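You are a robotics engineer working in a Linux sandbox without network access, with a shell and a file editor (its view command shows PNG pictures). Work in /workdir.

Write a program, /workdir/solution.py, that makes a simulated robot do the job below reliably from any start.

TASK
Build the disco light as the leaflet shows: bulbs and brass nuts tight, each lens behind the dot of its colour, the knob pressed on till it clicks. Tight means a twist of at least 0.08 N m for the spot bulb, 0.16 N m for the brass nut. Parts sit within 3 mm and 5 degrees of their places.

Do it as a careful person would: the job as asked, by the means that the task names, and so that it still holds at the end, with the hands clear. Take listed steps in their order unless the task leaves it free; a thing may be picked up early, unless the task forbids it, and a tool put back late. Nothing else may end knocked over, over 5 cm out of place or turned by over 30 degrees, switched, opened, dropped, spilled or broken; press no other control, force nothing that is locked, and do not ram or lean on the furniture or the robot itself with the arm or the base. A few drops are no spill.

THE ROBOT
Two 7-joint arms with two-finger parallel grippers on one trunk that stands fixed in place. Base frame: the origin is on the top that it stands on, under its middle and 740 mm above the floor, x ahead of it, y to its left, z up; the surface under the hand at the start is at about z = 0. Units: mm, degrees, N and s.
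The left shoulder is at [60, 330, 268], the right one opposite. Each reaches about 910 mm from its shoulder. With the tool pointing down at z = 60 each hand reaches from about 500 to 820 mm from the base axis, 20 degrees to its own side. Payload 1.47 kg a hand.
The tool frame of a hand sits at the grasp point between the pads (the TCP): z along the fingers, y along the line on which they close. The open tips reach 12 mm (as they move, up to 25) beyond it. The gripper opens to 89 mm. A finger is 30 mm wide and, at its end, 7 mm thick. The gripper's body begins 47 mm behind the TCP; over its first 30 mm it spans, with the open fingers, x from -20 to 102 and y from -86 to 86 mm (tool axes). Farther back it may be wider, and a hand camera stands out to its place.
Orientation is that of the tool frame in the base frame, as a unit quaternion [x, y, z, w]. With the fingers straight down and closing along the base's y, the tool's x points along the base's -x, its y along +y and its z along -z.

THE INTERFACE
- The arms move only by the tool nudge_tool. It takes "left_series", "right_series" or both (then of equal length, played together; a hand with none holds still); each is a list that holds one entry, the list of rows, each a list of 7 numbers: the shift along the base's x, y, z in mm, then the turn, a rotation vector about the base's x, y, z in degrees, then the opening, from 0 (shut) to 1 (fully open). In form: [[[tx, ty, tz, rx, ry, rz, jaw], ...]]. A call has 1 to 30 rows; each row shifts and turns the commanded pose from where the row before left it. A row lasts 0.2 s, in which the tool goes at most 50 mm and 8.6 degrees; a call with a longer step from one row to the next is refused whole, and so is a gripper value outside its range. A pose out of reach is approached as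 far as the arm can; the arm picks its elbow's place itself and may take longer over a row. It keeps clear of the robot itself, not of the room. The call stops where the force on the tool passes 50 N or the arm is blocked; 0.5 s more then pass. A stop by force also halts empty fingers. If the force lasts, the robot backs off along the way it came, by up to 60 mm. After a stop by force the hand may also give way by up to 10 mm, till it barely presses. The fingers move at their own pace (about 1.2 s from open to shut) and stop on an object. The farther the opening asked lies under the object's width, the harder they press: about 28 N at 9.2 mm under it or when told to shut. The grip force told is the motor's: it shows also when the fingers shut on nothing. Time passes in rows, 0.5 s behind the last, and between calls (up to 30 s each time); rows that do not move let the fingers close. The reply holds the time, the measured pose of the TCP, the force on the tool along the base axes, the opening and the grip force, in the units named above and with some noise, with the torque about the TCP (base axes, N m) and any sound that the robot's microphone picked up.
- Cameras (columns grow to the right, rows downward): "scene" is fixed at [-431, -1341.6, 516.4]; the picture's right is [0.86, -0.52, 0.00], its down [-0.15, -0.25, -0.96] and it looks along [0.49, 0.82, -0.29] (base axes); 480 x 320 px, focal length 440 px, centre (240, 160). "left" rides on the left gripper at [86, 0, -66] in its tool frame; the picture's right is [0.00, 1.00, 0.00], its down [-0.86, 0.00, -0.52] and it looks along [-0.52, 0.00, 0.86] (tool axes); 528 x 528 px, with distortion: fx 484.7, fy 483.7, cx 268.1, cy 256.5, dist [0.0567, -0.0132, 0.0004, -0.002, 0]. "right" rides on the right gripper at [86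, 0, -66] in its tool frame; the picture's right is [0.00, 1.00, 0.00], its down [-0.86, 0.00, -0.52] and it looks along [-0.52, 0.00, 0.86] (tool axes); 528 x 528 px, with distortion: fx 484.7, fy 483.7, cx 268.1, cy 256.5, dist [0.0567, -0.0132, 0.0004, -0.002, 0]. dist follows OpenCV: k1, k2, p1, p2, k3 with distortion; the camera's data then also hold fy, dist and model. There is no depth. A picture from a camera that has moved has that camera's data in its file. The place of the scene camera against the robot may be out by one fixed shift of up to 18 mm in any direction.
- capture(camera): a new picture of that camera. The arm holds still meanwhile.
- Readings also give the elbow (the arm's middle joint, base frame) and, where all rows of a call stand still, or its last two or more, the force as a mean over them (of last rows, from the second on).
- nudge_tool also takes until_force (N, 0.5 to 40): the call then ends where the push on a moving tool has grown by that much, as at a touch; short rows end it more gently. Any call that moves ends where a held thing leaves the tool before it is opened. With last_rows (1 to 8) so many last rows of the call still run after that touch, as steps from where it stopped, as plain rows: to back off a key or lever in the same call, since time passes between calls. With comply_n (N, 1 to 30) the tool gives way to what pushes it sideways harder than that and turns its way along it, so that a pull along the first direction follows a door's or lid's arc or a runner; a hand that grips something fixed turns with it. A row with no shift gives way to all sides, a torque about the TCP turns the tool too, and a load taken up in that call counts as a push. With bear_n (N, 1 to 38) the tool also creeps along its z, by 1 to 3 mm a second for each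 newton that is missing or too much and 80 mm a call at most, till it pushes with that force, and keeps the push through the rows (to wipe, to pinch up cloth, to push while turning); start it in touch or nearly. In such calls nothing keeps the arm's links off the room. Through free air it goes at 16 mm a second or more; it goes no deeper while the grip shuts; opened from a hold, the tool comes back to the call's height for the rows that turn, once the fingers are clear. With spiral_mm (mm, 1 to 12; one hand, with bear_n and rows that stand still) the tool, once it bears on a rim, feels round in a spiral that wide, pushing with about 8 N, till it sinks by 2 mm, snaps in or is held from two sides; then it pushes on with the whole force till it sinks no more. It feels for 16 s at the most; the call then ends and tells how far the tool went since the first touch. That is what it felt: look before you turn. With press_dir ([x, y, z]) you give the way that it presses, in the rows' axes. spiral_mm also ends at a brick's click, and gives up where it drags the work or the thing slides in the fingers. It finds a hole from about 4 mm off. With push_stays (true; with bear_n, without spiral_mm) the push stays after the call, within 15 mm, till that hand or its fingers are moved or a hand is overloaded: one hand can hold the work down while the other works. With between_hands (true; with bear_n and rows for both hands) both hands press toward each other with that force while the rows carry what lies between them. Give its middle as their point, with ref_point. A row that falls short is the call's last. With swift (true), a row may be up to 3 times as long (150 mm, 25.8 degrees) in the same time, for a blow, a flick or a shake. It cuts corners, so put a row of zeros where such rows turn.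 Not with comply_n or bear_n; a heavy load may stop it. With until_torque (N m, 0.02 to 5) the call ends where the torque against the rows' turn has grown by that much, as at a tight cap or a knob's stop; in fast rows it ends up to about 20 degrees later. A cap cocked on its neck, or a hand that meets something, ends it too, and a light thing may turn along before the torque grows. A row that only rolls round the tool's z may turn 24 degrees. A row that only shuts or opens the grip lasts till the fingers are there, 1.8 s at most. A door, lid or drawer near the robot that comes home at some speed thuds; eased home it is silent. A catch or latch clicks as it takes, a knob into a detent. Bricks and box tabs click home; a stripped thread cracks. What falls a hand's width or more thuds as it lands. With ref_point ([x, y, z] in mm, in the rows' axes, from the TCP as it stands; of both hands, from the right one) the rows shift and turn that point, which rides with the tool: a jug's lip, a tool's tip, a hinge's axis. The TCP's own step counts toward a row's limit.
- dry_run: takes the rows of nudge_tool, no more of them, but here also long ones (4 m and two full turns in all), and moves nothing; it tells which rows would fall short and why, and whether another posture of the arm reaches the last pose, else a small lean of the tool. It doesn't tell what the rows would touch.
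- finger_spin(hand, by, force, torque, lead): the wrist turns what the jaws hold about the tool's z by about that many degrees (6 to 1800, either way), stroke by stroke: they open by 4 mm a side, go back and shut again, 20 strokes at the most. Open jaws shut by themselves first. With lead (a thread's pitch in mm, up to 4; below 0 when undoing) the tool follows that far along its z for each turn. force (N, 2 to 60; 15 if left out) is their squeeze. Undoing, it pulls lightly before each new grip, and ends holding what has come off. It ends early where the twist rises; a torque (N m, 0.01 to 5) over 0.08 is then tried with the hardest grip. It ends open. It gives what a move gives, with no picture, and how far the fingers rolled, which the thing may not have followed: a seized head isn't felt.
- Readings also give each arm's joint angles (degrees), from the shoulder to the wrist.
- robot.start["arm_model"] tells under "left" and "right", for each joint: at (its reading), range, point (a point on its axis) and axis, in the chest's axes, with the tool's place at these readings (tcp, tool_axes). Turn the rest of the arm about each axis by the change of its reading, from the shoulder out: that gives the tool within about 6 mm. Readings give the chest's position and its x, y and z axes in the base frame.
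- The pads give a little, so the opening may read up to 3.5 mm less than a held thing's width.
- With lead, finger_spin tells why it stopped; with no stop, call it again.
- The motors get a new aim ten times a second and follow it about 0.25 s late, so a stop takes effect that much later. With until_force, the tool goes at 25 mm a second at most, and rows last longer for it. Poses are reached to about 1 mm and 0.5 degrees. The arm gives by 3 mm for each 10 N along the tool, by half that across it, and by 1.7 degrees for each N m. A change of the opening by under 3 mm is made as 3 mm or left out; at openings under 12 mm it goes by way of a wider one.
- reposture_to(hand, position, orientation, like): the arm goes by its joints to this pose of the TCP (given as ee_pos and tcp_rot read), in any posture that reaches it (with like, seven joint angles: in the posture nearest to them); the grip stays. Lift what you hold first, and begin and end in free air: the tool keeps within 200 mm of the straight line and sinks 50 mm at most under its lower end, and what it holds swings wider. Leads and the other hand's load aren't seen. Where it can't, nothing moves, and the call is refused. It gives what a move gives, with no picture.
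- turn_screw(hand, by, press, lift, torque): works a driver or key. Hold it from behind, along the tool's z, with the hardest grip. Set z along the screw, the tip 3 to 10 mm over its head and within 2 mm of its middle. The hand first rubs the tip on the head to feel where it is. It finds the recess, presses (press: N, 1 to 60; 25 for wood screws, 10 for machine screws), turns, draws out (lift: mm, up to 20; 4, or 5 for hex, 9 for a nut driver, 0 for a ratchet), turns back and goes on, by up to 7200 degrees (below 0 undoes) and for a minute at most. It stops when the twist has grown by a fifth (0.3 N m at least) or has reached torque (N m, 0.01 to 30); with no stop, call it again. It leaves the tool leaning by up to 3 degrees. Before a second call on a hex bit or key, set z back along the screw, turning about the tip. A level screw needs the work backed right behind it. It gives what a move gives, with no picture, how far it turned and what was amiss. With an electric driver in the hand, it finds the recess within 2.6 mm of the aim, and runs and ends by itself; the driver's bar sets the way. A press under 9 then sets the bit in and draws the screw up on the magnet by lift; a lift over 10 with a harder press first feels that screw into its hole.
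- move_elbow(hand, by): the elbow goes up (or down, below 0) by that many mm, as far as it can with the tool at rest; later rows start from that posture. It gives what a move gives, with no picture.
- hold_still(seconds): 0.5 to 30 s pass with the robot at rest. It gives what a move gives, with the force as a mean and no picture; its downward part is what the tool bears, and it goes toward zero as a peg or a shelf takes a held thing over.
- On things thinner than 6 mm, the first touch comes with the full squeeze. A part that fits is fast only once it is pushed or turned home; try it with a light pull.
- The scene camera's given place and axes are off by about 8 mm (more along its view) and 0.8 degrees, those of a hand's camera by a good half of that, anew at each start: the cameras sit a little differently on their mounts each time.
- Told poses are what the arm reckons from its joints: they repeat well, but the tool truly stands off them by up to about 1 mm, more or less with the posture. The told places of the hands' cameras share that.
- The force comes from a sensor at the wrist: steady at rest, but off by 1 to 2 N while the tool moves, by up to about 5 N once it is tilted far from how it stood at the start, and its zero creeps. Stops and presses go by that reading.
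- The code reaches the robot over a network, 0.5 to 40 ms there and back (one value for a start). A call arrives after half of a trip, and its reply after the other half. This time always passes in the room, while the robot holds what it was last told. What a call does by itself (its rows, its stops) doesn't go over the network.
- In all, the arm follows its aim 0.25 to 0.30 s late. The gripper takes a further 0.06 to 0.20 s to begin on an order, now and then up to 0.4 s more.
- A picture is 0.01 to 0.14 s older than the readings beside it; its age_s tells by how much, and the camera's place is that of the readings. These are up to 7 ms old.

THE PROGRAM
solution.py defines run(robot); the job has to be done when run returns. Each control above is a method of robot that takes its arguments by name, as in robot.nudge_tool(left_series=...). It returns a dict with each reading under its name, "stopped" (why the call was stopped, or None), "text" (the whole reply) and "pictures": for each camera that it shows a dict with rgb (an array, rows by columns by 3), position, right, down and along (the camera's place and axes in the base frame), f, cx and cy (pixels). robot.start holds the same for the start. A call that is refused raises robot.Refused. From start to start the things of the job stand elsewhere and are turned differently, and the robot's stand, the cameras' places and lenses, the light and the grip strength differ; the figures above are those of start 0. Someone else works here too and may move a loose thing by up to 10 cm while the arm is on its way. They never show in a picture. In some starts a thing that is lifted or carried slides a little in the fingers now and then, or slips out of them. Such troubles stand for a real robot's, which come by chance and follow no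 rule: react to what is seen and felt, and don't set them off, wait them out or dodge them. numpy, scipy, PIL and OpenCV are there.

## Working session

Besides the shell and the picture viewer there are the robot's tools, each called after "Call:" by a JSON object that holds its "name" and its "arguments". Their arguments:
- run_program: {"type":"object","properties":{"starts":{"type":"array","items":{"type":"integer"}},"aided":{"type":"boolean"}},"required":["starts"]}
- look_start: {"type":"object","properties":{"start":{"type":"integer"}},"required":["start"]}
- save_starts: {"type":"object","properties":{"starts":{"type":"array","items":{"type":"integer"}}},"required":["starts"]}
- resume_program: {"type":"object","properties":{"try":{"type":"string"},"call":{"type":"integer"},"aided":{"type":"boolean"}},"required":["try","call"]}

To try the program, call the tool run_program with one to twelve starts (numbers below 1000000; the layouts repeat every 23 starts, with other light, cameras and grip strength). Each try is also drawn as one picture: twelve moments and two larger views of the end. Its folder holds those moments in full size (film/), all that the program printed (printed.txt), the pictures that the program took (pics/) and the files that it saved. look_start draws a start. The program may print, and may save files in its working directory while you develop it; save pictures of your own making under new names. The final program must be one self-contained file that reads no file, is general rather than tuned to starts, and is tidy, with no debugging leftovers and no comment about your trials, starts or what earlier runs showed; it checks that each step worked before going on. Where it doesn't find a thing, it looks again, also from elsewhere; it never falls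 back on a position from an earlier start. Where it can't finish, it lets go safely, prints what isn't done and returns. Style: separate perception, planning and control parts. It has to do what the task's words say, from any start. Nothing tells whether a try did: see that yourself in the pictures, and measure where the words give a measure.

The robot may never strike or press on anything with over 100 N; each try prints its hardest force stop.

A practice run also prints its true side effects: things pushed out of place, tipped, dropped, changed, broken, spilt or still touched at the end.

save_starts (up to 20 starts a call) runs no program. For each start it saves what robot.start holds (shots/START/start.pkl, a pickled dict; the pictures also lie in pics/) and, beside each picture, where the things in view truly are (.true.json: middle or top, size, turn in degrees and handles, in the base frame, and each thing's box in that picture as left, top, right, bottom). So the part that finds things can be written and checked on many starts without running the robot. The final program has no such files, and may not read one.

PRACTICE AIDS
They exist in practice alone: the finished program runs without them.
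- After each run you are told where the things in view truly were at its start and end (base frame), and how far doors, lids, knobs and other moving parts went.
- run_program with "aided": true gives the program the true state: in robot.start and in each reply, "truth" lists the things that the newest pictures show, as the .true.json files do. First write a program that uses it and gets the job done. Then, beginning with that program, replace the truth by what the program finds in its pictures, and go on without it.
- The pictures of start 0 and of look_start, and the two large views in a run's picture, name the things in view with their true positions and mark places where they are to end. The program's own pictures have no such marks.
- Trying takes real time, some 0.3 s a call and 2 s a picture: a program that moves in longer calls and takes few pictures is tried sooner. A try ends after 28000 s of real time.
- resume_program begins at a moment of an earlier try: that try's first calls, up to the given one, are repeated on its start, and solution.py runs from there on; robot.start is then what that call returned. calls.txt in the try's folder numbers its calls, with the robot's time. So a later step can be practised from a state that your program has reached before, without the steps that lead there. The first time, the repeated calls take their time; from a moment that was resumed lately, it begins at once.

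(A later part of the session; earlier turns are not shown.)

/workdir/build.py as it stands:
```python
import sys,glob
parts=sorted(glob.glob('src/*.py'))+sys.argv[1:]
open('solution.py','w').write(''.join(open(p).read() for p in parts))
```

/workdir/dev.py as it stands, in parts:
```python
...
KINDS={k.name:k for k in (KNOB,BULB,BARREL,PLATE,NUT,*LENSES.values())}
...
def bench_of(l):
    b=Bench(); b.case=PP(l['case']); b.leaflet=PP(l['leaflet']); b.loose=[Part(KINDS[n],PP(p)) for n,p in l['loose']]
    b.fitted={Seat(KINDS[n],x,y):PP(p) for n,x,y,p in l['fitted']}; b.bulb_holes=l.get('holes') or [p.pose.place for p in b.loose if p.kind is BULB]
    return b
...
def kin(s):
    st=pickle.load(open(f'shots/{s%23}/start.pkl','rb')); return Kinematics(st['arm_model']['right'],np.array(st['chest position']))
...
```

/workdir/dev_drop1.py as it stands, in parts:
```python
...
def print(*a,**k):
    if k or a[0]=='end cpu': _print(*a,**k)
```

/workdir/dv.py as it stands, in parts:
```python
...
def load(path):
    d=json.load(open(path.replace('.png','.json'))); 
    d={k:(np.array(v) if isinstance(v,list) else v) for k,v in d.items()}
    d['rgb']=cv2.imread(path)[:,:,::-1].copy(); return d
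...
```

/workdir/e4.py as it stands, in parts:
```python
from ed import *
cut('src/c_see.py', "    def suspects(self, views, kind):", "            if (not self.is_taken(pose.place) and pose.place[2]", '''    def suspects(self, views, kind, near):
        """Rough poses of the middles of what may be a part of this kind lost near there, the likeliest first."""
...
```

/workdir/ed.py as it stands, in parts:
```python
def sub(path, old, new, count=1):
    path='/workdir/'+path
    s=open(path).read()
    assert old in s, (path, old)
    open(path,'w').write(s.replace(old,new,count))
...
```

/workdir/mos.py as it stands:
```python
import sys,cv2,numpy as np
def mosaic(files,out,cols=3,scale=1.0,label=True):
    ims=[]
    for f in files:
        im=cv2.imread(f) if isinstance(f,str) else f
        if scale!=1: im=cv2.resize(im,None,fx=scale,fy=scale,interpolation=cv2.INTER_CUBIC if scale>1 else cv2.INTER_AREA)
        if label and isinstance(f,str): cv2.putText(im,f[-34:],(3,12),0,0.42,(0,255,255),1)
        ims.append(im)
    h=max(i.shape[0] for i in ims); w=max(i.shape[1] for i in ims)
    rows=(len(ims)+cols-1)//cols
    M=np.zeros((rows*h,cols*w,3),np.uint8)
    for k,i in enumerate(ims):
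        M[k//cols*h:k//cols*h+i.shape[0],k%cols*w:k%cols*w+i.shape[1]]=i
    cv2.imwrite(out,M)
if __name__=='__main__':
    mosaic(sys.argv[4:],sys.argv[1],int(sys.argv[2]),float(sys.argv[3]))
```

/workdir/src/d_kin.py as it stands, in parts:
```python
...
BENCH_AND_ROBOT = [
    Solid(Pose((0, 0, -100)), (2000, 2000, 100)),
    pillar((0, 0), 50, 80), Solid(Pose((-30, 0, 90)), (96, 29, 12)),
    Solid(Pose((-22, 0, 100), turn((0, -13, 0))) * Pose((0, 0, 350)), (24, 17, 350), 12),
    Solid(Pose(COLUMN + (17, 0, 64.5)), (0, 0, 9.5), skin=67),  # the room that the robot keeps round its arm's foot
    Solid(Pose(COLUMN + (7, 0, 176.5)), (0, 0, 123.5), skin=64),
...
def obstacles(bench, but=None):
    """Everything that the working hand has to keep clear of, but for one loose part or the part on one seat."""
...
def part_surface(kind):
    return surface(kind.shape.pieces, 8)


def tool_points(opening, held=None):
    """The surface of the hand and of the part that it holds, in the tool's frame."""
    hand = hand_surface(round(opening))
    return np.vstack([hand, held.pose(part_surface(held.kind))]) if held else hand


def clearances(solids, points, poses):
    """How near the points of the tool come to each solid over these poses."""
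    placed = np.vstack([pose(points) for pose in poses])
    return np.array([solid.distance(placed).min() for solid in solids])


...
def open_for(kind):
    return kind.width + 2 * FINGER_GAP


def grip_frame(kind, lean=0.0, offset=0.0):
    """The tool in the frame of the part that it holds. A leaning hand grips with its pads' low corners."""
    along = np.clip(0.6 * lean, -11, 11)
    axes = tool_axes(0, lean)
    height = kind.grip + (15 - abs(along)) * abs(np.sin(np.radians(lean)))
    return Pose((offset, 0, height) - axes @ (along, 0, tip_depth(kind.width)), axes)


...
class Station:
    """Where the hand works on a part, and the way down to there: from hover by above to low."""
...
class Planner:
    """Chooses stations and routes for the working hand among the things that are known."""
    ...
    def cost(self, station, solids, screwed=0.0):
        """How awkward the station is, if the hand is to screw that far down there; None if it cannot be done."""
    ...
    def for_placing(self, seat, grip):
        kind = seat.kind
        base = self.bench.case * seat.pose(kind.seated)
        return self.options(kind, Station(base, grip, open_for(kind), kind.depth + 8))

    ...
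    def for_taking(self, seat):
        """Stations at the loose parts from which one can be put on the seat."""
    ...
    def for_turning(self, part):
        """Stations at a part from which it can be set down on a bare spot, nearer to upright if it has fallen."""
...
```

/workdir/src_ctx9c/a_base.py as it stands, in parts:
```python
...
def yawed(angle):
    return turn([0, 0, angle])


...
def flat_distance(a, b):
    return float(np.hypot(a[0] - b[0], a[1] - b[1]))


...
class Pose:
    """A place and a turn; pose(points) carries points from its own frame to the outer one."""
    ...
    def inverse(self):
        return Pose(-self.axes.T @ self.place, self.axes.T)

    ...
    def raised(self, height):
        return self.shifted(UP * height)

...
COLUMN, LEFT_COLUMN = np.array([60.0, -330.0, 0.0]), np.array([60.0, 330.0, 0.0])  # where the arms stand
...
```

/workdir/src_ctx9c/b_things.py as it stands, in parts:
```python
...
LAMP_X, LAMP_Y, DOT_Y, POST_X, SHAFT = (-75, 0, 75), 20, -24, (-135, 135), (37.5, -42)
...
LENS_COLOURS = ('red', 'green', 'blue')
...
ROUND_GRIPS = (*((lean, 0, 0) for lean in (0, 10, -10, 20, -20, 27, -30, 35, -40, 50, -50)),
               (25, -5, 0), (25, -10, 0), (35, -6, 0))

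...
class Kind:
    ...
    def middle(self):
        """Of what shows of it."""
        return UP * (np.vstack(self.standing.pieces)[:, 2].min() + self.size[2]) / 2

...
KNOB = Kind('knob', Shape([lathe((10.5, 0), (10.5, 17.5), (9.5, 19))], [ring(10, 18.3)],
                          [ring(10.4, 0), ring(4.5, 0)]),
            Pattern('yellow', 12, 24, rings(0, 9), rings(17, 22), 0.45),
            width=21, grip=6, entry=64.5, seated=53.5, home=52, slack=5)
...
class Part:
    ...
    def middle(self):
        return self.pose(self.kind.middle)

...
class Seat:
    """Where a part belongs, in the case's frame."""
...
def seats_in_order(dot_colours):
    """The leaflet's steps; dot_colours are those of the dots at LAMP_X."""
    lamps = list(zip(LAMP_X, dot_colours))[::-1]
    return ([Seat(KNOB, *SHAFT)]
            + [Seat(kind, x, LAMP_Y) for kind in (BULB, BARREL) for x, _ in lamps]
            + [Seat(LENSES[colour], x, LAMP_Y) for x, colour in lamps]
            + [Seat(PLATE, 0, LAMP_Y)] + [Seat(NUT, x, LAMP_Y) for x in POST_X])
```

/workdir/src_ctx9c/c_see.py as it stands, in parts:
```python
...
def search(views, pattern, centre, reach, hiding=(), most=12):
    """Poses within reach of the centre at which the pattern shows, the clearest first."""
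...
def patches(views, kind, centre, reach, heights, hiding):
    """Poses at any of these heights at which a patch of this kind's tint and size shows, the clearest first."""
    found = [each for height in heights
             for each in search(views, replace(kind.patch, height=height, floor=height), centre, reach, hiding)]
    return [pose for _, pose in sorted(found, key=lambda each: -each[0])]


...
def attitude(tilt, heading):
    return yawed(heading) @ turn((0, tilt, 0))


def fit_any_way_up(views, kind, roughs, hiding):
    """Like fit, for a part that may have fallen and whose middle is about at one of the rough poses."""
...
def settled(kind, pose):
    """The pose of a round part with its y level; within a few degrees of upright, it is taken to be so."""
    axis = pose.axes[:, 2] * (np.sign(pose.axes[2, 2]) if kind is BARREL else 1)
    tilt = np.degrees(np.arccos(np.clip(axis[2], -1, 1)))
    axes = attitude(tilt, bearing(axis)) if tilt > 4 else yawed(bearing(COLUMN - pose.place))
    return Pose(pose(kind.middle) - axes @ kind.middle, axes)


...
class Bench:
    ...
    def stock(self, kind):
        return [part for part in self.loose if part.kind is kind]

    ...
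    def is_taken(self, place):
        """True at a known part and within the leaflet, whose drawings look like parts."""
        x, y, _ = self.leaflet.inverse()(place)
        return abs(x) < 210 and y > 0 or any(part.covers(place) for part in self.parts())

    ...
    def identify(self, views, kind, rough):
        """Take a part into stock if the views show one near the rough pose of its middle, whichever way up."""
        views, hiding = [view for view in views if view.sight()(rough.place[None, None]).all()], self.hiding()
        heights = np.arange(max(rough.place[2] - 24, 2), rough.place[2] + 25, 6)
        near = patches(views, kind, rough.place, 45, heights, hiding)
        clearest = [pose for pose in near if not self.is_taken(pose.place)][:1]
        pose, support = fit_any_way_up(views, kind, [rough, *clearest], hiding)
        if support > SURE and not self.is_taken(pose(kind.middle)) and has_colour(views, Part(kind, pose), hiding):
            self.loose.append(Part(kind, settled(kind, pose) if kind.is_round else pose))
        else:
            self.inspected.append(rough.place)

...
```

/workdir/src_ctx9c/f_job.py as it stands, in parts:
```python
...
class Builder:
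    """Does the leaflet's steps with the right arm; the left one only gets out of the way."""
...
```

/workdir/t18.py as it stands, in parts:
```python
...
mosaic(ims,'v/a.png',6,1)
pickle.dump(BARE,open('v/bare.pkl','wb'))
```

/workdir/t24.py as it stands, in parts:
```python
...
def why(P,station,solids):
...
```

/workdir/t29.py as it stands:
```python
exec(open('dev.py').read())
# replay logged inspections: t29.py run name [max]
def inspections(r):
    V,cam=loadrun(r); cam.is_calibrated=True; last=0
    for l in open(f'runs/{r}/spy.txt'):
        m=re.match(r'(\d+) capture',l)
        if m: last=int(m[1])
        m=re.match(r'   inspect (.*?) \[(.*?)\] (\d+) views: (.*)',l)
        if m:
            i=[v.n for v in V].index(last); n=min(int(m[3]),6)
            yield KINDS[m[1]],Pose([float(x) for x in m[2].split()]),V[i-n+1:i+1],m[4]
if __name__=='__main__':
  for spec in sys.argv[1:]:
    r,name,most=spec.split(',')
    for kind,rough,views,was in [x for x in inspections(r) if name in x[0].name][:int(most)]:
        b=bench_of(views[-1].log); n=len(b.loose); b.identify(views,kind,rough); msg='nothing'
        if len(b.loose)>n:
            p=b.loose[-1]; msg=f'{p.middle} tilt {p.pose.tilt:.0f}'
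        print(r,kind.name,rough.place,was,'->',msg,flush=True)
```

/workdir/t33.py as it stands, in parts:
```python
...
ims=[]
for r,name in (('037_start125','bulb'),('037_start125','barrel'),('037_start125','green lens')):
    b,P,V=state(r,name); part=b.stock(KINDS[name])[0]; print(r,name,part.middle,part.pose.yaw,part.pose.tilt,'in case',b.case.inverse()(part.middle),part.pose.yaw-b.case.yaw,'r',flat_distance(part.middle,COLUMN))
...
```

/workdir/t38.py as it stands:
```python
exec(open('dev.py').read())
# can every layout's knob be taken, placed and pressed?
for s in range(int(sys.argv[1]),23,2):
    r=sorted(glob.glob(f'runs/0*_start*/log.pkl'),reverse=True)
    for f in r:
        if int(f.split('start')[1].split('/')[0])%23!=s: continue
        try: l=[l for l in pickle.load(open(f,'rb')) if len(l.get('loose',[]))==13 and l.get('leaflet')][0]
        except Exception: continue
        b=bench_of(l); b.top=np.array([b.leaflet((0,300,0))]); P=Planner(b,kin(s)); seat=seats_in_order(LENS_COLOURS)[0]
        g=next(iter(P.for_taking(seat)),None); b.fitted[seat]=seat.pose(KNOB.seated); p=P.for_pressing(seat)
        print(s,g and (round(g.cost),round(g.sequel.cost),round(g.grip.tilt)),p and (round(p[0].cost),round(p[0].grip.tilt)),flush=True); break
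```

```bash
cd /workdir; cat > e7.py <<'EOF'
from ed import *
sub('src/c_see.py', """        near = patches(views, kind, rough.place, 45, heights, hiding)
        clearest = [pose for pose in near if not self.is_taken(pose.place)][:1]
        pose, support = fit_any_way_up(views, kind, [rough, *clearest], hiding)
""", """        upright = [pose * Pose(kind.middle) for _, pose in search(views, kind.pattern, rough.place, 45, hiding)]
        roughs = [rough]
        for found in (patches(views, kind, rough.place, 45, heights, hiding), upright):
            roughs += [pose for pose in found if not self.is_taken(pose.place)][:1]
        pose, support = fit_any_way_up(views, kind, roughs, hiding)
""")
EOF
python3 e7.py; awk 'length>120' src/*.py; export OMP_NUM_THREADS=1
(python3 t29.py 037_start126,,9 037_start130,,12 037_start127,,11 > /tmp/a.txt 2>&1 &  python3 t29.py 037_start129,,9 037_start124,,15 037_start123,,5 037_start128,nut,7 > /tmp/b.txt 2>&1; wait); cat /tmp/a.txt /tmp/b.txt | sed 's/037_start//; s/  */ /g' | cut -c1-110
```

```text
Still running in the background as job /tmp/bash_jobs.1000/32f25be38753 (pid 10649).
```

```bash
cat /tmp/bash_jobs.1000/32f25be38753/stdout
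```

```text
126 knob [ 345. -404. 10.] z 10 tilt 94 (92) off 0.8 -> [ 344.24 -404.7 10.34] tilt 94
126 knob [ 368. -574. 15.] z 9 tilt 0 (0) off 0.8 -> [ 371.1 -575.87 9.24] tilt 0
126 bulb [ 124. -140. 20.] z 15 tilt 73 (74) off 0.6 -> [ 127.65 -139.12 17.91] tilt 73
126 barrel [ 531. -278. 38.] z 38 tilt 0 (0) off 0.5 -> [ 530.88 -277.56 37.96] tilt 0
126 barrel [ 390. -112. 26.] z 26 tilt 90 (90) off 0.3 -> [ 387.22 -112.15 26.04] tilt 90
126 barrel [ 359. -575. 45.] nothing -> [ 348.8 -584.3 38.04] tilt 0
126 barrel [ 349. -584. 38.] z 38 tilt 0 -> [ 348.77 -584.31 38.03] tilt 0
126 green lens [ 459. -433. 14.] z 14 tilt 0 (0) off 0.5 -> [ 459.28 -432.72 14.37] tilt 0
126 green lens [ 481. -397. 14.] z 15 tilt 0 (0) off 0.6 -> [ 481.13 -397.14 14.54] tilt 0
130 barrel [ 242. -430. 26.] nothing -> nothing
130 barrel [ 350. -518. 26.] z 25 tilt 90 (90) off 1.0 -> [ 351.62 -518.57 25.37] tilt 90
130 blue lens [ 273. -542. 14.] z 15 tilt 0 (0) off 0.8 -> [ 273.17 -541.4 14.66] tilt 0
130 green lens [ 236. -435. 14.] z 14 tilt 0 (0) off 0.9 -> [ 236.6 -434.52 14.41] tilt 0
130 barrel [ 223. -673. 44.] nothing -> [ 231.92 -688.31 37.9 ] tilt 0
130 barrel [ 232. -688. 38.] z 38 tilt 0 (0) off 0.9 -> [ 231.88 -688.21 37.85] tilt 0
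130 barrel [ 258. -678. 26.] z 26 tilt 90 (90) off 0.4 -> [ 258.34 -678.12 25.88] tilt 90
130 barrel [ 124. -718. 38.] z 38 tilt 0 (180) off 0.7 -> [ 124.29 -717.6 37.98] tilt 0
130 blue lens [ 292. -535. 14.] z 15 tilt 0 (0) off 0.8 -> [ 292.24 -534.78 14.73] tilt 0
130 nut [ 16. -559. 8.] z 7 tilt 180 (180) off 0.8 -> [ 15.05 -557.57 7.47] tilt 180
130 nut [ 28. -716. 14.] z 12 tilt 90 (90) off 0.6 -> [ 28.56 -720.05 11.73] tilt 90
130 nut [ 28. -723. 20.] z 8 tilt 0 (0) off 0.8 -> [ 27.52 -725.55 7.74] tilt 0
127 knob [ 368. -244. 60.] z 59 tilt 0 (0) off 1.0 -> [ 367.57 -243.42 59.37] tilt 0
127 red lens [ 574. -515. 14.] z 15 tilt 0 (0) off 1.2 -> [ 573.55 -515.55 14.91] tilt 0
127 bulb [112. 158. 20.] nothing -> nothing
127 bulb [240. -94. 70.] z 65 tilt 74 (74) off 0.4 -> [245.27 -89.03 67.91] tilt 74
127 front plate [131. 122. 16.] z 16 tilt 0 (0) off 0.8 -> [131.58 121.55 16.28] tilt 0
127 barrel [ 560. -520. 26.] nothing -> nothing
127 barrel [ 740. -502. 26.] z 26 tilt 89 (90) off 0.8 -> [ 740.35 -504.26 26.06] tilt 89
127 red lens [ 560. -520. 14.] z 15 tilt 0 (0) off 1.3 -> [ 560.78 -518.93 14.74] tilt 0
127 barrel [ 618. -248. 26.] z 26 tilt 90 (90) off 0.8 -> [ 618.36 -248.37 26.19] tilt 90
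127 barrel [ 465. -378. 38.] z 38 tilt 0 -> [ 465.36 -377.74 37.93] tilt 0
127 barrel [ 463. -378. 40.] z 38 tilt 0 (180) off 0.6 -> [ 461.25 -377.46 38.01] tilt 0
129 bulb [168. -64. 20.] z 15 tilt 74 (74) off 0.7 -> [173.22 -59.87 17.99] tilt 74
129 barrel [ 610. -588. 26.] z 26 tilt 90 (90) off 1.2 -> [ 607.89 -592.11 26.4 ] tilt 90
129 blue lens [ 391. -448. 14.] z 15 tilt 0 (0) off 1.0 -> [ 391.21 -448.53 14.79] tilt 0
129 barrel [ 454. -528. 26.] z 26 tilt 90 (90) off 1.6 -> [ 453.68 -526.39 26.21] tilt 90
129 barrel [ 366. -621. 39.] z 38 tilt 0 (180) off 0.9 -> [ 365.19 -620.87 38.1 ] tilt 0
129 barrel [ 320. -574. 39.] z 38 tilt 0 -> [ 319.75 -573.03 38.16] tilt 0
129 blue lens [ 428. -468. 14.] z 15 tilt 0 (0) off 1.6 -> [ 428.32 -468.32 14.88] tilt 0
129 red lens [ 247. -725. 14.] z 15 tilt 0 (0) off 1.2 -> [ 246.46 -724.85 14.67] tilt 0
129 nut [ 209. -611. 8.] z 8 tilt 0 (0) off 1.2 -> [ 208.78 -611.15 7.84] tilt 0
124 barrel [326. -16. 26.] nothing -> nothing
124 barrel [402. 212. 26.] nothing -> nothing
124 barrel [156. 66. 26.] nothing -> nothing
124 barrel [130. -44. 26.] nothing -> nothing
124 barrel [ 451. -541. 38.] z 38 tilt 0 (0) off 0.2 -> [ 450.94 -540.83 38. ] tilt 0
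124 barrel [-96. 138. 26.] z 92 tilt 68 (90) off 702.0 -> nothing
124 barrel [ 368. -464. 38.] z 38 tilt 0 (0) off 0.4 -> [ 367.66 -464.17 38.02] tilt 0
124 barrel [ 490. -268. 26.] z 26 tilt 90 (90) off 0.3 -> [ 492.24 -269.88 26.01] tilt 90
124 barrel [ 413. -366. 38.] z 38 tilt 0 (0) off 0.3 -> [ 413.1 -366.24 37.99] tilt 0
124 barrel [ 412. -474. 24.] z 26 tilt 90 (90) off 0.2 -> [ 408.14 -472.96 26.02] tilt 90
124 barrel [ 408. -482. 39.] z 38 tilt 0 -> [ 408.83 -481.54 37.97] tilt 0
124 barrel [ 435. -549. 38.] z 38 tilt 0 (180) off 0.6 -> [ 434.72 -548.52 38.02] tilt 0
124 red lens [ 198. -673. 14.] z 14 tilt 0 (0) off 0.6 -> [ 198.67 -673.13 14.48] tilt 0
124 nut [ 160. -474. 8.] z 12 tilt 90 (90) off 0.1 -> [ 159.95 -473.93 12.01] tilt 90
124 nut [ 218. -666. 10.] z 8 tilt 0 (0) off 0.5 -> [ 214.84 -665.22 7.64] tilt 0
123 barrel [ 361. -522. 38.] z 38 tilt 0 (0) off 0.3 -> [ 360.76 -521.78 38.09] tilt 0
123 blue lens [ 260. -560. 14.] z 15 tilt 0 (0) off 0.8 -> [ 259.8 -559.96 14.75] tilt 0
123 front plate [336. 94. 16.] z 16 tilt 0 (0) off 0.9 -> [335.69 94.23 16.26] tilt 0
123 nut [ 92. -556. 8.] z 12 tilt 90 (90) off 0.4 -> [ 93.4 -557.04 12.04] tilt 90
123 nut [ 78. -713. 10.] z 8 tilt 0 (0) off 0.4 -> [ 80.28 -709.87 7.78] tilt 0
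128 nut [ 414. -502. 8.] z 7 tilt 179 (180) off 0.7 -> [ 414. -500.79 7.34] tilt 179
128 nut [ 383. -378. 8.] z 8 tilt 0 (0) off 0.8 -> [ 383.43 -378.38 7.65] tilt 0
128 nut [ 364. -459. 8.] z 7 tilt 180 (180) off 0.8 -> [ 363.42 -458.08 7.37] tilt 180
128 nut [ 365. -570. 13.] z 12 tilt 90 (90) off 1.0 -> [ 366.72 -573.42 11.53] tilt 90
128 nut [ 415. -474. 11.] z 11 tilt 89 (90) off 0.7 -> [ 414.9 -474.07 11.27] tilt 89
128 nut [ 532. -462. 8.] z 12 tilt 89 (90) off 0.5 -> [ 533.1 -461.61 11.76] tilt 89
128 nut [ 410. -483. 11.] z 8 tilt 0 (0) off 0.9 -> [ 408.41 -486.21 7.72] tilt 0
```

```bash
cd /workdir; cat > t43.py <<'EOF'
# Monte Carlo: moved (upright) or fallen parts, with the other parts still about
exec(open('dev.py').read())
BARE=pickle.load(open('v/bare.pkl','rb')); rng=np.random.default_rng(int(sys.argv[1])); T=time.time()+float(sys.argv[2]); mode=sys.argv[3]
TILT={'knob':(90,),'nut':(90,180),'barrel':(90,),'blue lens':(113,180),'green lens':(113,180)}
names=list(TILT); n=0; tally=Counter()
while time.time()<T:
    k=int(rng.integers(23)); (top,bare),log=BARE[k]; b=bench_of(log); b.top,b.bare=top,bare; name=names[n%len(names)]; kind=KINDS[name]; n+=1
    seats=seats_in_order(LENS_COLOURS); seat=[s for s in seats if s.kind is kind][-1]
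    for s in seats[:seats.index(seat)]: b.loose.remove(b.stock(s.kind)[rng.integers(len(b.stock(s.kind)))]); b.fitted[s]=s.pose(s.kind.home)
    part=b.stock(kind)[0]; b.loose.remove(part); tilt=rng.choice(TILT[name])*(mode=='fall'); pts=np.vstack(kind.shape.pieces)
    S=[s for s in obstacles(b)[1:] if not getattr(s,'skin',0) in (67,64)]
    while True:
        ax=attitude(tilt,rng.uniform(0,360)); way=yawed(rng.uniform(0,360))[:,0]; far=rng.uniform(40,100) if mode=='move' else rng.exponential(70)
        def at(d):
            pose=Pose(part.pose.place+d*way-ax@kind.middle,ax); return pose.raised(-pose(pts)[:,2].min())
        room=lambda d: clearances(S,part_surface(kind),[at(d)]).min()
        if mode=='move':
            if room(far)>5: break
        elif room(0)>0:
            far=next((d-2 for d in np.arange(2,far,2) if room(d)<0.5),far); break
    part=Part(kind,settled(kind,at(far))); b.loose.append(part); P=Planner(b,kin(k))
    how='take' if any(P.for_taking(seat)) else 'turn' if any(P.for_turning(part)) else 'NONE'
    if how=='NONE':
        others=[p for p in b.loose if p is not part and flat_distance(p.middle,part.middle)<100]
        b.loose=[p for p in b.loose if p not in others]
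        if others and (any(P.for_taking(seat)) or any(P.for_turning(part))): how='hemmed'
        print(k,name,tilt,how,np.round(part.middle),f'r {flat_distance(part.middle,COLUMN):.0f} room {room(far):.0f} in case',np.round(b.case.inverse()(part.middle))[:2],flush=True)
    tally[name,how]+=1
print(mode,sorted(tally.items()))
EOF
export OMP_NUM_THREADS=1; python3 t43.py 1 480 move > /tmp/a.txt 2>&1 & python3 t43.py 2 480 fall > /tmp/b.txt 2>&1; wait; cat /tmp/a.txt /tmp/b.txt
```

```text
19 knob 0 NONE [ 183. -344.    9.] r 124 room 31 in case [ 103. -101.]
6 knob 0 NONE [ 133. -364.    9.] r 81 room -14 in case [  92. -170.]
4 knob 0 NONE [ 195. -378.    9.] r 143 room 10 in case [114. -82.]
20 knob 0 NONE [ 192. -322.   10.] r 132 room -13 in case [  71. -106.]
move [(('barrel', 'take'), 43), (('blue lens', 'take'), 43), (('green lens', 'take'), 43), (('knob', 'NONE'), 4), (('knob', 'take'), 40), (('nut', 'take'), 44)]
15 knob 90 NONE [ 105. -396.   10.] r 80 room -2 in case [ 123. -189.]
16 knob 90 NONE [ 228. -418.   10.] r 190 room -48 in case [171.  28.]
fall [(('barrel', 'turn'), 13), (('blue lens', 'turn'), 13), (('green lens', 'turn'), 13), (('knob', 'NONE'), 2), (('knob', 'turn'), 12), (('nut', 'turn'), 13)]
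```

```bash
cd /workdir; cat > t44.py <<'EOF'
exec(open('t24.py').read().split("if __name__")[0])
BARE=pickle.load(open('v/bare.pkl','rb'))
def setup(k,xy,tilt=0):
    (top,bare),log=BARE[k]; b=bench_of(log); b.top,b.bare=top,bare; part=b.stock(KNOB)[0]; part.pose=settled(KNOB,Pose((*xy,0))); return b,Planner(b,kin(k)),part
CASES=((19,(183,-344)),(6,(133,-364)),(4,(195,-378)),(20,(192,-322)))
if __name__=='__main__':
  for k,xy in CASES:
    b,P,part=setup(k,xy); solids=obstacles(b,part); print(k,xy)
    for lean in (0,20,27,35,45,55,62,-20,-30,-40,-50,-62):
        grip=grip_frame(KNOB,lean); res=[]
        for spin in range(0,360,10):
            st=Station(part.pose,grip,open_for(KNOB),30,True,part,spin=spin); w=why(P,st,solids)
            if not w.startswith('reach'):
                room=clearances(solids,tool_points(31),[st.low,st.above,st.hover]); res.append((round(room.min()),spin,int(room.argmin())))
        print('  ',lean,len(res),sorted(res)[::-1][:3],len(P.for_placing(Seat(KNOB,*SHAFT),grip)))
print(len(BENCH_AND_ROBOT))
EOF
python3 t44.py
```

```text
19 (183, -344)
   0 0 [] 0
   20 0 [] 11
   27 13 [(-1, 340, 17), (-2, 330, 17), (-2, 320, 17)] 11
   35 17 [(-4, 290, 17), (-5, 330, 17), (-5, 320, 17)] 13
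   45 21 [(-6, 280, 17), (-8, 300, 17), (-8, 290, 17)] 12
   55 25 [(-9, 280, 0), (-9, 270, 0), (-11, 90, 17)] 7
   62 29 [(-26, 340, 0), (-26, 330, 0), (-26, 320, 0)] 5
   -20 0 [] 9
   -30 4 [(-4, 250, 17), (-4, 240, 17), (-4, 120, 17)] 9
   -40 2 [(-11, 90, 4), (-13, 270, 4)] 7
   -50 0 [] 6
   -62 0 [] 0
6 (133, -364)
   0 0 [] 0
   20 0 [] 11
   27 0 [] 12
   35 11 [(-12, 350, 4), (-13, 0, 4), (-15, 340, 4)] 13
   45 19 [(-12, 350, 4), (-13, 0, 4), (-15, 340, 4)] 13
   55 25 [(-10, 350, 4), (-13, 340, 4), (-14, 0, 17)] 7
   62 30 [(-26, 350, 0), (-26, 340, 0), (-26, 330, 0)] 5
   -20 0 [] 9
   -30 0 [] 9
   -40 0 [] 7
   -50 0 [] 6
   -62 0 [] 0
4 (195, -378)
   0 0 [] 0
   20 9 [(-5, 40, 17), (-5, 30, 24), (-5, 20, 17)] 9
   27 15 [(-7, 30, 17), (-9, 20, 17), (-11, 10, 17)] 11
   35 19 [(-12, 300, 17), (-13, 290, 17), (-14, 310, 17)] 11
   45 23 [(-12, 300, 17), (-12, 270, 17), (-12, 250, 17)] 12
   55 25 [(-10, 260, 17), (-10, 250, 17), (-11, 280, 17)] 7
   62 29 [(-26, 350, 0), (-26, 340, 0), (-26, 330, 0)] 5
   -20 2 [(-5, 220, 17), (-13, 140, 17)] 7
   -30 6 [(-12, 120, 17), (-14, 260, 17), (-14, 250, 17)] 8
   -40 4 [(-13, 90, 17), (-14, 80, 17), (-17, 280, 17)] 7
   -50 0 [] 5
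   -62 0 [] 0
20 (192, -322)
   0 0 [] 22
   20 7 [(6, 30, 17), (6, 20, 0), (-2, 350, 21)] 12
   27 13 [(0, 300, 17), (-1, 330, 17), (-1, 320, 17)] 12
   35 17 [(-2, 280, 17), (-3, 300, 17), (-3, 290, 17)] 13
   45 21 [(-2, 90, 17), (-4, 270, 17), (-6, 280, 17)] 13
   55 25 [(-9, 260, 0), (-9, 100, 0), (-9, 90, 0)] 7
   62 29 [(-26, 310, 0), (-26, 300, 0), (-26, 290, 0)] 4
   -20 0 [] 10
   -30 4 [(-1, 240, 17), (-1, 110, 17), (-2, 250, 18)] 10
   -40 2 [(-4, 270, 4), (-5, 90, 4)] 7
   -50 0 [] 5
   -62 0 [] 1
12
```

```bash
cd /workdir; cat > t45.py <<'EOF'
# Monte Carlo: knob moved; which extra grips help?
exec(open('t44.py').read().split("if __name__")[0])
rng=np.random.default_rng(int(sys.argv[1])); T=time.time()+float(sys.argv[2]); n=bad=0; seat=Seat(KNOB,*SHAFT)
EXTRA=[g for g in itertools.product((15,20,24,28,35,42,-25,-30,-35),(0,-6,6,-10,10),(0,5))]
base=KNOB.grips
while time.time()<T:
    k=int(rng.integers(23)); b,P,part=setup(k,(0,0)); home=bench_of(BARE[k][1]).stock(KNOB)[0].pose.place
    S=[s for s in obstacles(b,part)[1:] if not getattr(s,'skin',0) in (67,64)]
    while True:
        part.pose=settled(KNOB,Pose(home+rng.uniform(40,100)*yawed(rng.uniform(0,360))[:,0]))
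        room=clearances(S,part_surface(KNOB),[part.pose]).min()
        if room>10: break
    n+=1; KNOB.grips=base
    if flat_distance(part.middle,COLUMN)>200 and room>30 or any(P.for_taking(seat)) or any(P.for_turning(part)): continue
    bad+=1; solids=obstacles(b,part); good=[]
    for g in EXTRA:
        grip=grip_frame(KNOB,*g[:2]).raised(g[2])
        for spin in range(0,360,15):
            st=Station(part.pose,grip,31,30,True,part,spin=spin)
            if clearances(solids,tool_points(31),[st.low]).min()>1 and P.cost(st,solids) is not None: good.append(g); break
    print(k,np.round(part.middle[:2]),f'r {flat_distance(part.middle,COLUMN):.0f} room {room:.0f}',len(good),str(good[:9]).replace(' ',''),flush=True)
print(n,bad)
EOF
export OMP_NUM_THREADS=1; python3 t45.py 1 480 > /tmp/a.txt 2>&1 & python3 t45.py 2 480 > /tmp/b.txt 2>&1; wait; cat /tmp/a.txt /tmp/b.txt
```

```text
Traceback (most recent call last):
  File "/workdir/t45.py", line 2, in <module>
    exec(open('t44.py').read().split("if __name__")[0])
    ~~~~^^^^^^^^^^^^^^^^^^^^^^^^^^^^^^^^^^^^^^^^^^^^^^^
  File "<string>", line 1
    exec(open('t24.py').read().split("
                                     ^
SyntaxError: unterminated string literal (detected at line 1)
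Traceback (most recent call last):
  File "/workdir/t45.py", line 2, in <module>
    exec(open('t44.py').read().split("if __name__")[0])
    ~~~~^^^^^^^^^^^^^^^^^^^^^^^^^^^^^^^^^^^^^^^^^^^^^^^
  File "<string>", line 1
    exec(open('t24.py').read().split("
                                     ^
SyntaxError: unterminated string literal (detected at line 1)
```

```bash
cd /workdir; sed -i "2s/.*/exec(open('t44.py').read().rsplit('if __name__',1)[0])/" t45.py; export OMP_NUM_THREADS=1; python3 t45.py 1 480 > /tmp/a.txt 2>&1 & python3 t45.py 2 480 > /tmp/b.txt 2>&1; wait; cat /tmp/a.txt /tmp/b.txt
```

```text
6 [ 204. -315.] r 145 room 18 8 [(15,-6,0),(15,-6,5),(15,-10,5),(20,0,5),(20,-6,5),(20,6,5),(20,10,0),(20,10,5)]
15 [ 154. -319.] r 95 room 20 1 [(24,-10,5)]
10 [ 130. -281.] r 86 room 10 1 [(42,-10,0)]
20 [ 192. -324.] r 132 room 31 33 [(20,0,5),(20,-6,0),(20,-6,5),(20,6,5),(20,-10,0),(20,-10,5),(24,0,5),(24,-6,5),(24,6,0)]
0 [ 157. -351.] r 99 room 24 0 []
17 [ 200. -259.] r 157 room 10 6 [(15,0,5),(15,6,0),(15,6,5),(15,10,5),(20,6,5),(20,10,5)]
0 [ 160. -363.] r 105 room 28 1 [(28,0,5)]
6 [ 211. -340.] r 152 room 14 5 [(15,0,0),(15,0,5),(20,0,5),(20,6,5),(20,10,5)]
126 8
19 [ 147. -337.] r 87 room 12 0 []
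15 [ 201. -371.] r 146 room 15 8 [(20,0,5),(20,6,5),(20,10,5),(42,-10,0),(42,-10,5),(-25,-6,5),(-25,-10,0),(-25,-10,5)]
19 [ 192. -292.] r 137 room 16 4 [(20,0,5),(20,6,5),(20,10,5),(-25,-10,5)]
0 [ 155. -355.] r 98 room 23 2 [(24,-10,5),(28,-6,5)]
17 [ 197. -245.] r 161 room 11 7 [(15,0,5),(15,6,0),(15,6,5),(15,10,0),(15,10,5),(20,6,5),(20,10,5)]
9 [ 216. -374.] r 162 room 13 9 [(15,0,0),(15,0,5),(15,6,0),(15,6,5),(15,10,0),(15,10,5),(20,6,5),(20,10,5),(-25,-10,5)]
21 [ 143. -351.] r 86 room 11 0 []
116 7
```

```bash
cd /workdir; cat > e8.py <<'EOF'
from ed import *
sub('src/b_things.py', "(25, -5, 0), (25, -10, 0), (35, -6, 0))", "(25, -5, 0), (25, -10, 0), (35, -6, 0), (15, 0, 5), (20, 0, 5), (28, 0, 5))")
EOF
python3 e8.py; awk 'length>120' src/*.py; export OMP_NUM_THREADS=1; python3 t38.py 0 > /tmp/a.txt 2>&1 & python3 t38.py 1 > /tmp/b.txt 2>&1; wait; sort -n /tmp/a.txt /tmp/b.txt | tr '\n' ';'; sed -n '/^def present_hold/,$p' src/c_see.py | head -3 >/dev/null; cat dev_drop2.py | head -30
```

```text
0 (27, 6, 153) (11, 165);1 (10, 6, 170) (4, 180);2 (10, 6, 170) (4, 180);3 (10, 6, 170) (4, 180);4 (14, 6, 160) (11, 165);5 (14, 6, 170) (4, 180);6 (20, 6, 153) (11, 165);7 (6, 6, 180) (4, 180);8 (17, 6, 153) (11, 165);9 (10, 6, 170) (11, 165);10 (99, 6, 155) (4, 180);11 (6, 6, 180) (4, 180);12 (6, 6, 180) (4, 180);13 (14, 6, 160) (4, 180);14 (11, 6, 170) (11, 165);15 (43, 6, 145) (11, 165);16 (14, 6, 160) (16, 165);17 (149, 6, 155) (11, 165);18 (42, 6, 160) (11, 165);19 (107, 6, 145) (11, 165);20 (27, 6, 145) (11, 165);21 (97, 6, 155) (4, 180);22 (39, 6, 153) (18, 150);_fit1=Builder.fit_part; CHOSEN={}
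def _fit_part(self,seat):
    if not CHOSEN:
        random.seed(time.time()+self.arm.robot.start['right_joint angles'][0])
        CHOSEN.update({s:False for s in self.todo})
        T=self.todo
        for s in [random.choice(T[-2:]+T[:1]),random.choice(T[4:7]),random.choice(T[7:10]),random.choice(T[:7]+T[10:11]*2)]: CHOSEN[s]=True
    if CHOSEN[seat]: CHOSEN[seat]=False; _plan_drop(force=True)
    return _fit1(self,seat)
Builder.fit_part=_fit_part
_build0=Builder.build
def _build(self):
    while self.todo:
        try: _build0(self)
        except Setback:
            seat=self.todo.pop(0); print('GIVEUP',seat.kind.name); DROP['phase']=None
            if seat.kind is BARREL: self.todo=[s for s in self.todo if not ('lens' in s.kind.name and s.x==seat.x)]
            if seat.kind is PLATE: self.todo=[]
            if self.todo:
                try: self.free_hand()
                except Setback: return
Builder.build=_build
```

```bash
cd /workdir; cat > dev_k.py <<'EOF'
_fitk=Builder.fit_part
def _fit_knob(self,seat):
    g=((15,0,5),(20,0,5),(28,0,5))[{238:0,283:1,297:2}[min((238,283,297),key=lambda x:abs(x-self.bench.case.place[0]))]]
    KNOB.grips=(g,); print(g); _fitk(self,seat); del self.todo[1:]
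Builder.fit_part=_fit_knob
EOF
python3 build.py dev_log.py dev_k.py
```

```text
(no output)
```

Call:
{"name": "run_program", "arguments": {"starts": [16,19,20], "aided": true}}

```text
start 16: the program ran to its end; ended at 141 s after 85 calls; force stops 0; side effects: none; picture: runs/042_start16/film.png
truly, at the start (base frame, mm): disco light case middle [238.0, -246.0, 73.0], turned -103.0 degrees; lamp barrel middle [386.0, -414.0, 38.0], turned 26.0 degrees; red lens middle [306.0, -648.0, 14.0], turned -32.0 degrees; lamp barrel middle [470.0, -536.0, 38.0], turned 21.0 degrees; green lens middle [288.0, -473.0, 14.0], turned 15.0 degrees; lamp barrel middle [397.0, -653.0, 38.0], turned 0.0 degrees; blue lens middle [207.0, -544.0, 14.0], turned 14.0 degrees; front plate middle [311.0, 137.0, 16.0], turned -80.0 degrees; spot bulb middle [195.0, 119.0, 38.0], turned -9.0 degrees; spot bulb middle [186.0, 60.0, 38.0], turned -9.0 degrees; spot bulb middle [177.0, 0.0, 38.0], turned -9.0 degrees; brass nut middle [149.0, -448.0, 8.0], turned -25.0 degrees; brass nut middle [121.0, -509.0, 8.0], turned 13.0 degrees; speed knob middle [209.0, -478.0, 10.0], turned -4.0 degrees; leaflet middle [543.0, -271.0, 133.0], turned -89.0 degrees; filter packet middle [670.0, 280.0, 15.0], turned -85.0 degrees
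truly, at the end (base frame, mm): disco light case middle [238.0, -246.0, 73.0], turned -103.0 degrees; lamp barrel middle [386.0, -414.0, 38.0], turned 26.0 degrees; red lens middle [306.0, -648.0, 14.0], turned -32.0 degrees; lamp barrel middle [470.0, -536.0, 38.0], turned 21.0 degrees; green lens middle [288.0, -473.0, 14.0], turned 15.0 degrees; lamp barrel middle [397.0, -653.0, 38.0], turned 0.0 degrees; blue lens middle [207.0, -544.0, 14.0], turned 14.0 degrees; front plate middle [311.0, 137.0, 16.0], turned -80.0 degrees; spot bulb middle [195.0, 119.0, 38.0], turned -9.0 degrees; spot bulb middle [186.0, 60.0, 38.0], turned -9.0 degrees; spot bulb middle [177.0, 0.0, 38.0], turned -9.0 degrees; brass nut middle [149.0, -448.0, 8.0], turned -25.0 degrees; brass nut middle [121.0, -509.0, 8.0], turned 13.0 degrees; speed knob middle [189.0, -273.0, 62.0], turned 59.0 degrees
(15, 0, 5)
end cpu 37 pictures 24

start 19: the program ran to its end; ended at 131 s after 80 calls; force stops 0; side effects: none; picture: runs/042_start19/film.png
truly, at the start (base frame, mm): disco light case middle [283.0, -239.0, 73.0], turned -89.0 degrees; lamp barrel middle [462.0, -432.0, 38.0], turned -19.0 degrees; red lens middle [362.0, -671.0, 14.0], turned 2.0 degrees; lamp barrel middle [363.0, -490.0, 38.0], turned 0.0 degrees; green lens middle [281.0, -441.0, 14.0], turned 7.0 degrees; lamp barrel middle [465.0, -592.0, 38.0], turned -14.0 degrees; blue lens middle [231.0, -581.0, 14.0], turned 15.0 degrees; front plate middle [446.0, 27.0, 16.0], turned -101.0 degrees; spot bulb middle [157.0, 94.0, 38.0], turned 33.0 degrees; spot bulb middle [189.0, 43.0, 38.0], turned 33.0 degrees; brass nut middle [103.0, -443.0, 8.0], turned -6.0 degrees; brass nut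 middle [162.0, -614.0, 8.0], turned 30.0 degrees; speed knob middle [190.0, -383.0, 10.0], turned -1.0 degrees; plate rest middle [446.0, 27.0, 7.0], turned -101.0 degrees; bulb block middle [189.0, 43.0, 13.0], turned -57.0 degrees; leaflet middle [626.0, -282.0, 133.0], turned -90.0 degrees
truly, at the end (base frame, mm): disco light case middle [283.0, -239.0, 73.0], turned -89.0 degrees; lamp barrel middle [462.0, -432.0, 38.0], turned -19.0 degrees; red lens middle [362.0, -671.0, 14.0], turned 2.0 degrees; lamp barrel middle [363.0, -490.0, 38.0], turned 0.0 degrees; green lens middle [281.0, -441.0, 14.0], turned 7.0 degrees; lamp barrel middle [465.0, -592.0, 38.0], turned -14.0 degrees; blue lens middle [231.0, -581.0, 14.0], turned 15.0 degrees; front plate middle [446.0, 27.0, 16.0], turned -101.0 degrees; spot bulb middle [157.0, 94.0, 38.0], turned 33.0 degrees; spot bulb middle [189.0, 43.0, 38.0], turned 33.0 degrees; spot bulb middle [221.0, -7.0, 38.0], turned 33.0 degrees; brass nut middle [103.0, -443.0, 8.0], turned -6.0 degrees; brass nut middle [162.0, -614.0, 8.0], turned 30.0 degrees; speed knob middle [242.0, -277.0, 62.0], turned 38.0 degrees
(20, 0, 5)
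   hard knob 137
end cpu 36 pictures 24

start 20: the program ran to its end; ended at 135 s after 80 calls; force stops 0; side effects: none; picture: runs/042_start20/film.png
truly, at the start (base frame, mm): disco light case middle [297.0, -248.0, 73.0], turned -89.0 degrees; lamp barrel middle [409.0, -466.0, 38.0], turned -8.0 degrees; red lens middle [345.0, -639.0, 14.0], turned -22.0 degrees; lamp barrel middle [345.0, -555.0, 38.0], turned -1.0 degrees; green lens middle [329.0, -471.0, 14.0], turned -15.0 degrees; lamp barrel middle [477.0, -573.0, 38.0], turned -37.0 degrees; blue lens middle [255.0, -570.0, 14.0], turned -32.0 degrees; front plate middle [328.0, 80.0, 16.0], turned -89.0 degrees; spot bulb middle [200.0, 114.0, 38.0], turned 9.0 degrees; spot bulb middle [209.0, 55.0, 38.0], turned 9.0 degrees; spot bulb middle [219.0, -4.0, 38.0], turned 9.0 degrees; brass nut middle [200.0, -499.0, 8.0], turned 2.0 degrees; brass nut middle [164.0, -575.0, 8.0], turned -27.0 degrees; speed knob middle [149.0, -382.0, 10.0], turned 34.0 degrees; leaflet middle [600.0, -159.0, 133.0], turned -95.0 degrees; bulb block middle [209.0, 55.0, 13.0], turned -81.0 degrees
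truly, at the end (base frame, mm): disco light case middle [296.0, -248.0, 73.0], turned -89.0 degrees; lamp barrel middle [409.0, -466.0, 38.0], turned -8.0 degrees; red lens middle [345.0, -639.0, 14.0], turned -22.0 degrees; lamp barrel middle [345.0, -555.0, 38.0], turned -1.0 degrees; green lens middle [329.0, -471.0, 14.0], turned -15.0 degrees; lamp barrel middle [477.0, -573.0, 38.0], turned -37.0 degrees; blue lens middle [255.0, -570.0, 14.0], turned -32.0 degrees; front plate middle [328.0, 80.0, 16.0], turned -89.0 degrees; spot bulb middle [200.0, 114.0, 38.0], turned 9.0 degrees; spot bulb middle [209.0, 55.0, 38.0], turned 9.0 degrees; spot bulb middle [219.0, -4.0, 38.0], turned 9.0 degrees; brass nut middle [200.0, -499.0, 8.0], turned 2.0 degrees; brass nut middle [164.0, -575.0, 8.0], turned -27.0 degrees; speed knob middle [255.0, -287.0, 62.0], turned 80.0 degrees
(28, 0, 5)
   hard knob 132
end cpu 37 pictures 24
```

```bash
cd /workdir; python3 build.py; wc -l solution.py; grep -h -E "held off|hold|SETBACK|station" runs/042*/spy.txt | cut -c1-120
```

```text
1756 solution.py
     station [ 209.54 -477.31    0.  ] lean 15 spin 0 cost 107
     held off [ 0.8   0.25 -0.94] tilt 0 vs 0
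     station [ 188.76 -272.64   53.5 ] lean 15 spin 300 cost 10
     held off [ 0.05 -0.57 -0.63] tilt 0 vs 0
     hold [-0.    0.   -0.37  0.    0.   -0.  ]
     held off [ 0.43  0.09 -0.3 ] tilt 0 vs 0
     hold [-0.    0.    0.02  0.   -0.    0.  ]
     station [ 188.66 -272.95   53.71] lean 15 spin 300 cost 16
     station [ 190.27 -383.16    0.  ] lean 20 spin 0 cost 137
     held off [-0.34  0.42 -0.2 ] tilt 0 vs 0
     station [ 241.65 -276.85   53.5 ] lean 20 spin 285 cost 4
     held off [-0.73 -0.26  0.04] tilt 0 vs 0
     hold [-0.    0.   -0.01  0.   -0.   -0.  ]
     held off [-0.34 -0.51  0.65] tilt 0 vs 0
     hold [ 0.   -0.   -0.02 -0.    0.    0.  ]
     station [ 241.45 -276.88   53.77] lean 15 spin 285 cost 11
     station [ 148.09 -381.45    0.  ] lean 28 spin 0 cost 132
     held off [ 0.48  0.19 -1.27] tilt 0 vs 0
     station [ 254.85 -286.35   53.5 ] lean 28 spin 285 cost 5
     held off [ 1.    0.26 -0.88] tilt 0 vs 0
     hold [-0.  -0.  -0.1 -0.   0.   0. ]
     held off [ 1.37  0.54 -1.3 ] tilt 0 vs 0
     hold [-0.    0.   -0.05 -0.    0.   -0.  ]
     station [ 254.75 -286.18   53.64] lean 15 spin 285 cost 11
```

```bash
cd /workdir; rm -rf src_ctx9d; cp -r src src_ctx9d; cat src/*.py | cmp - solution.py && echo plain
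```

```text
plain
```

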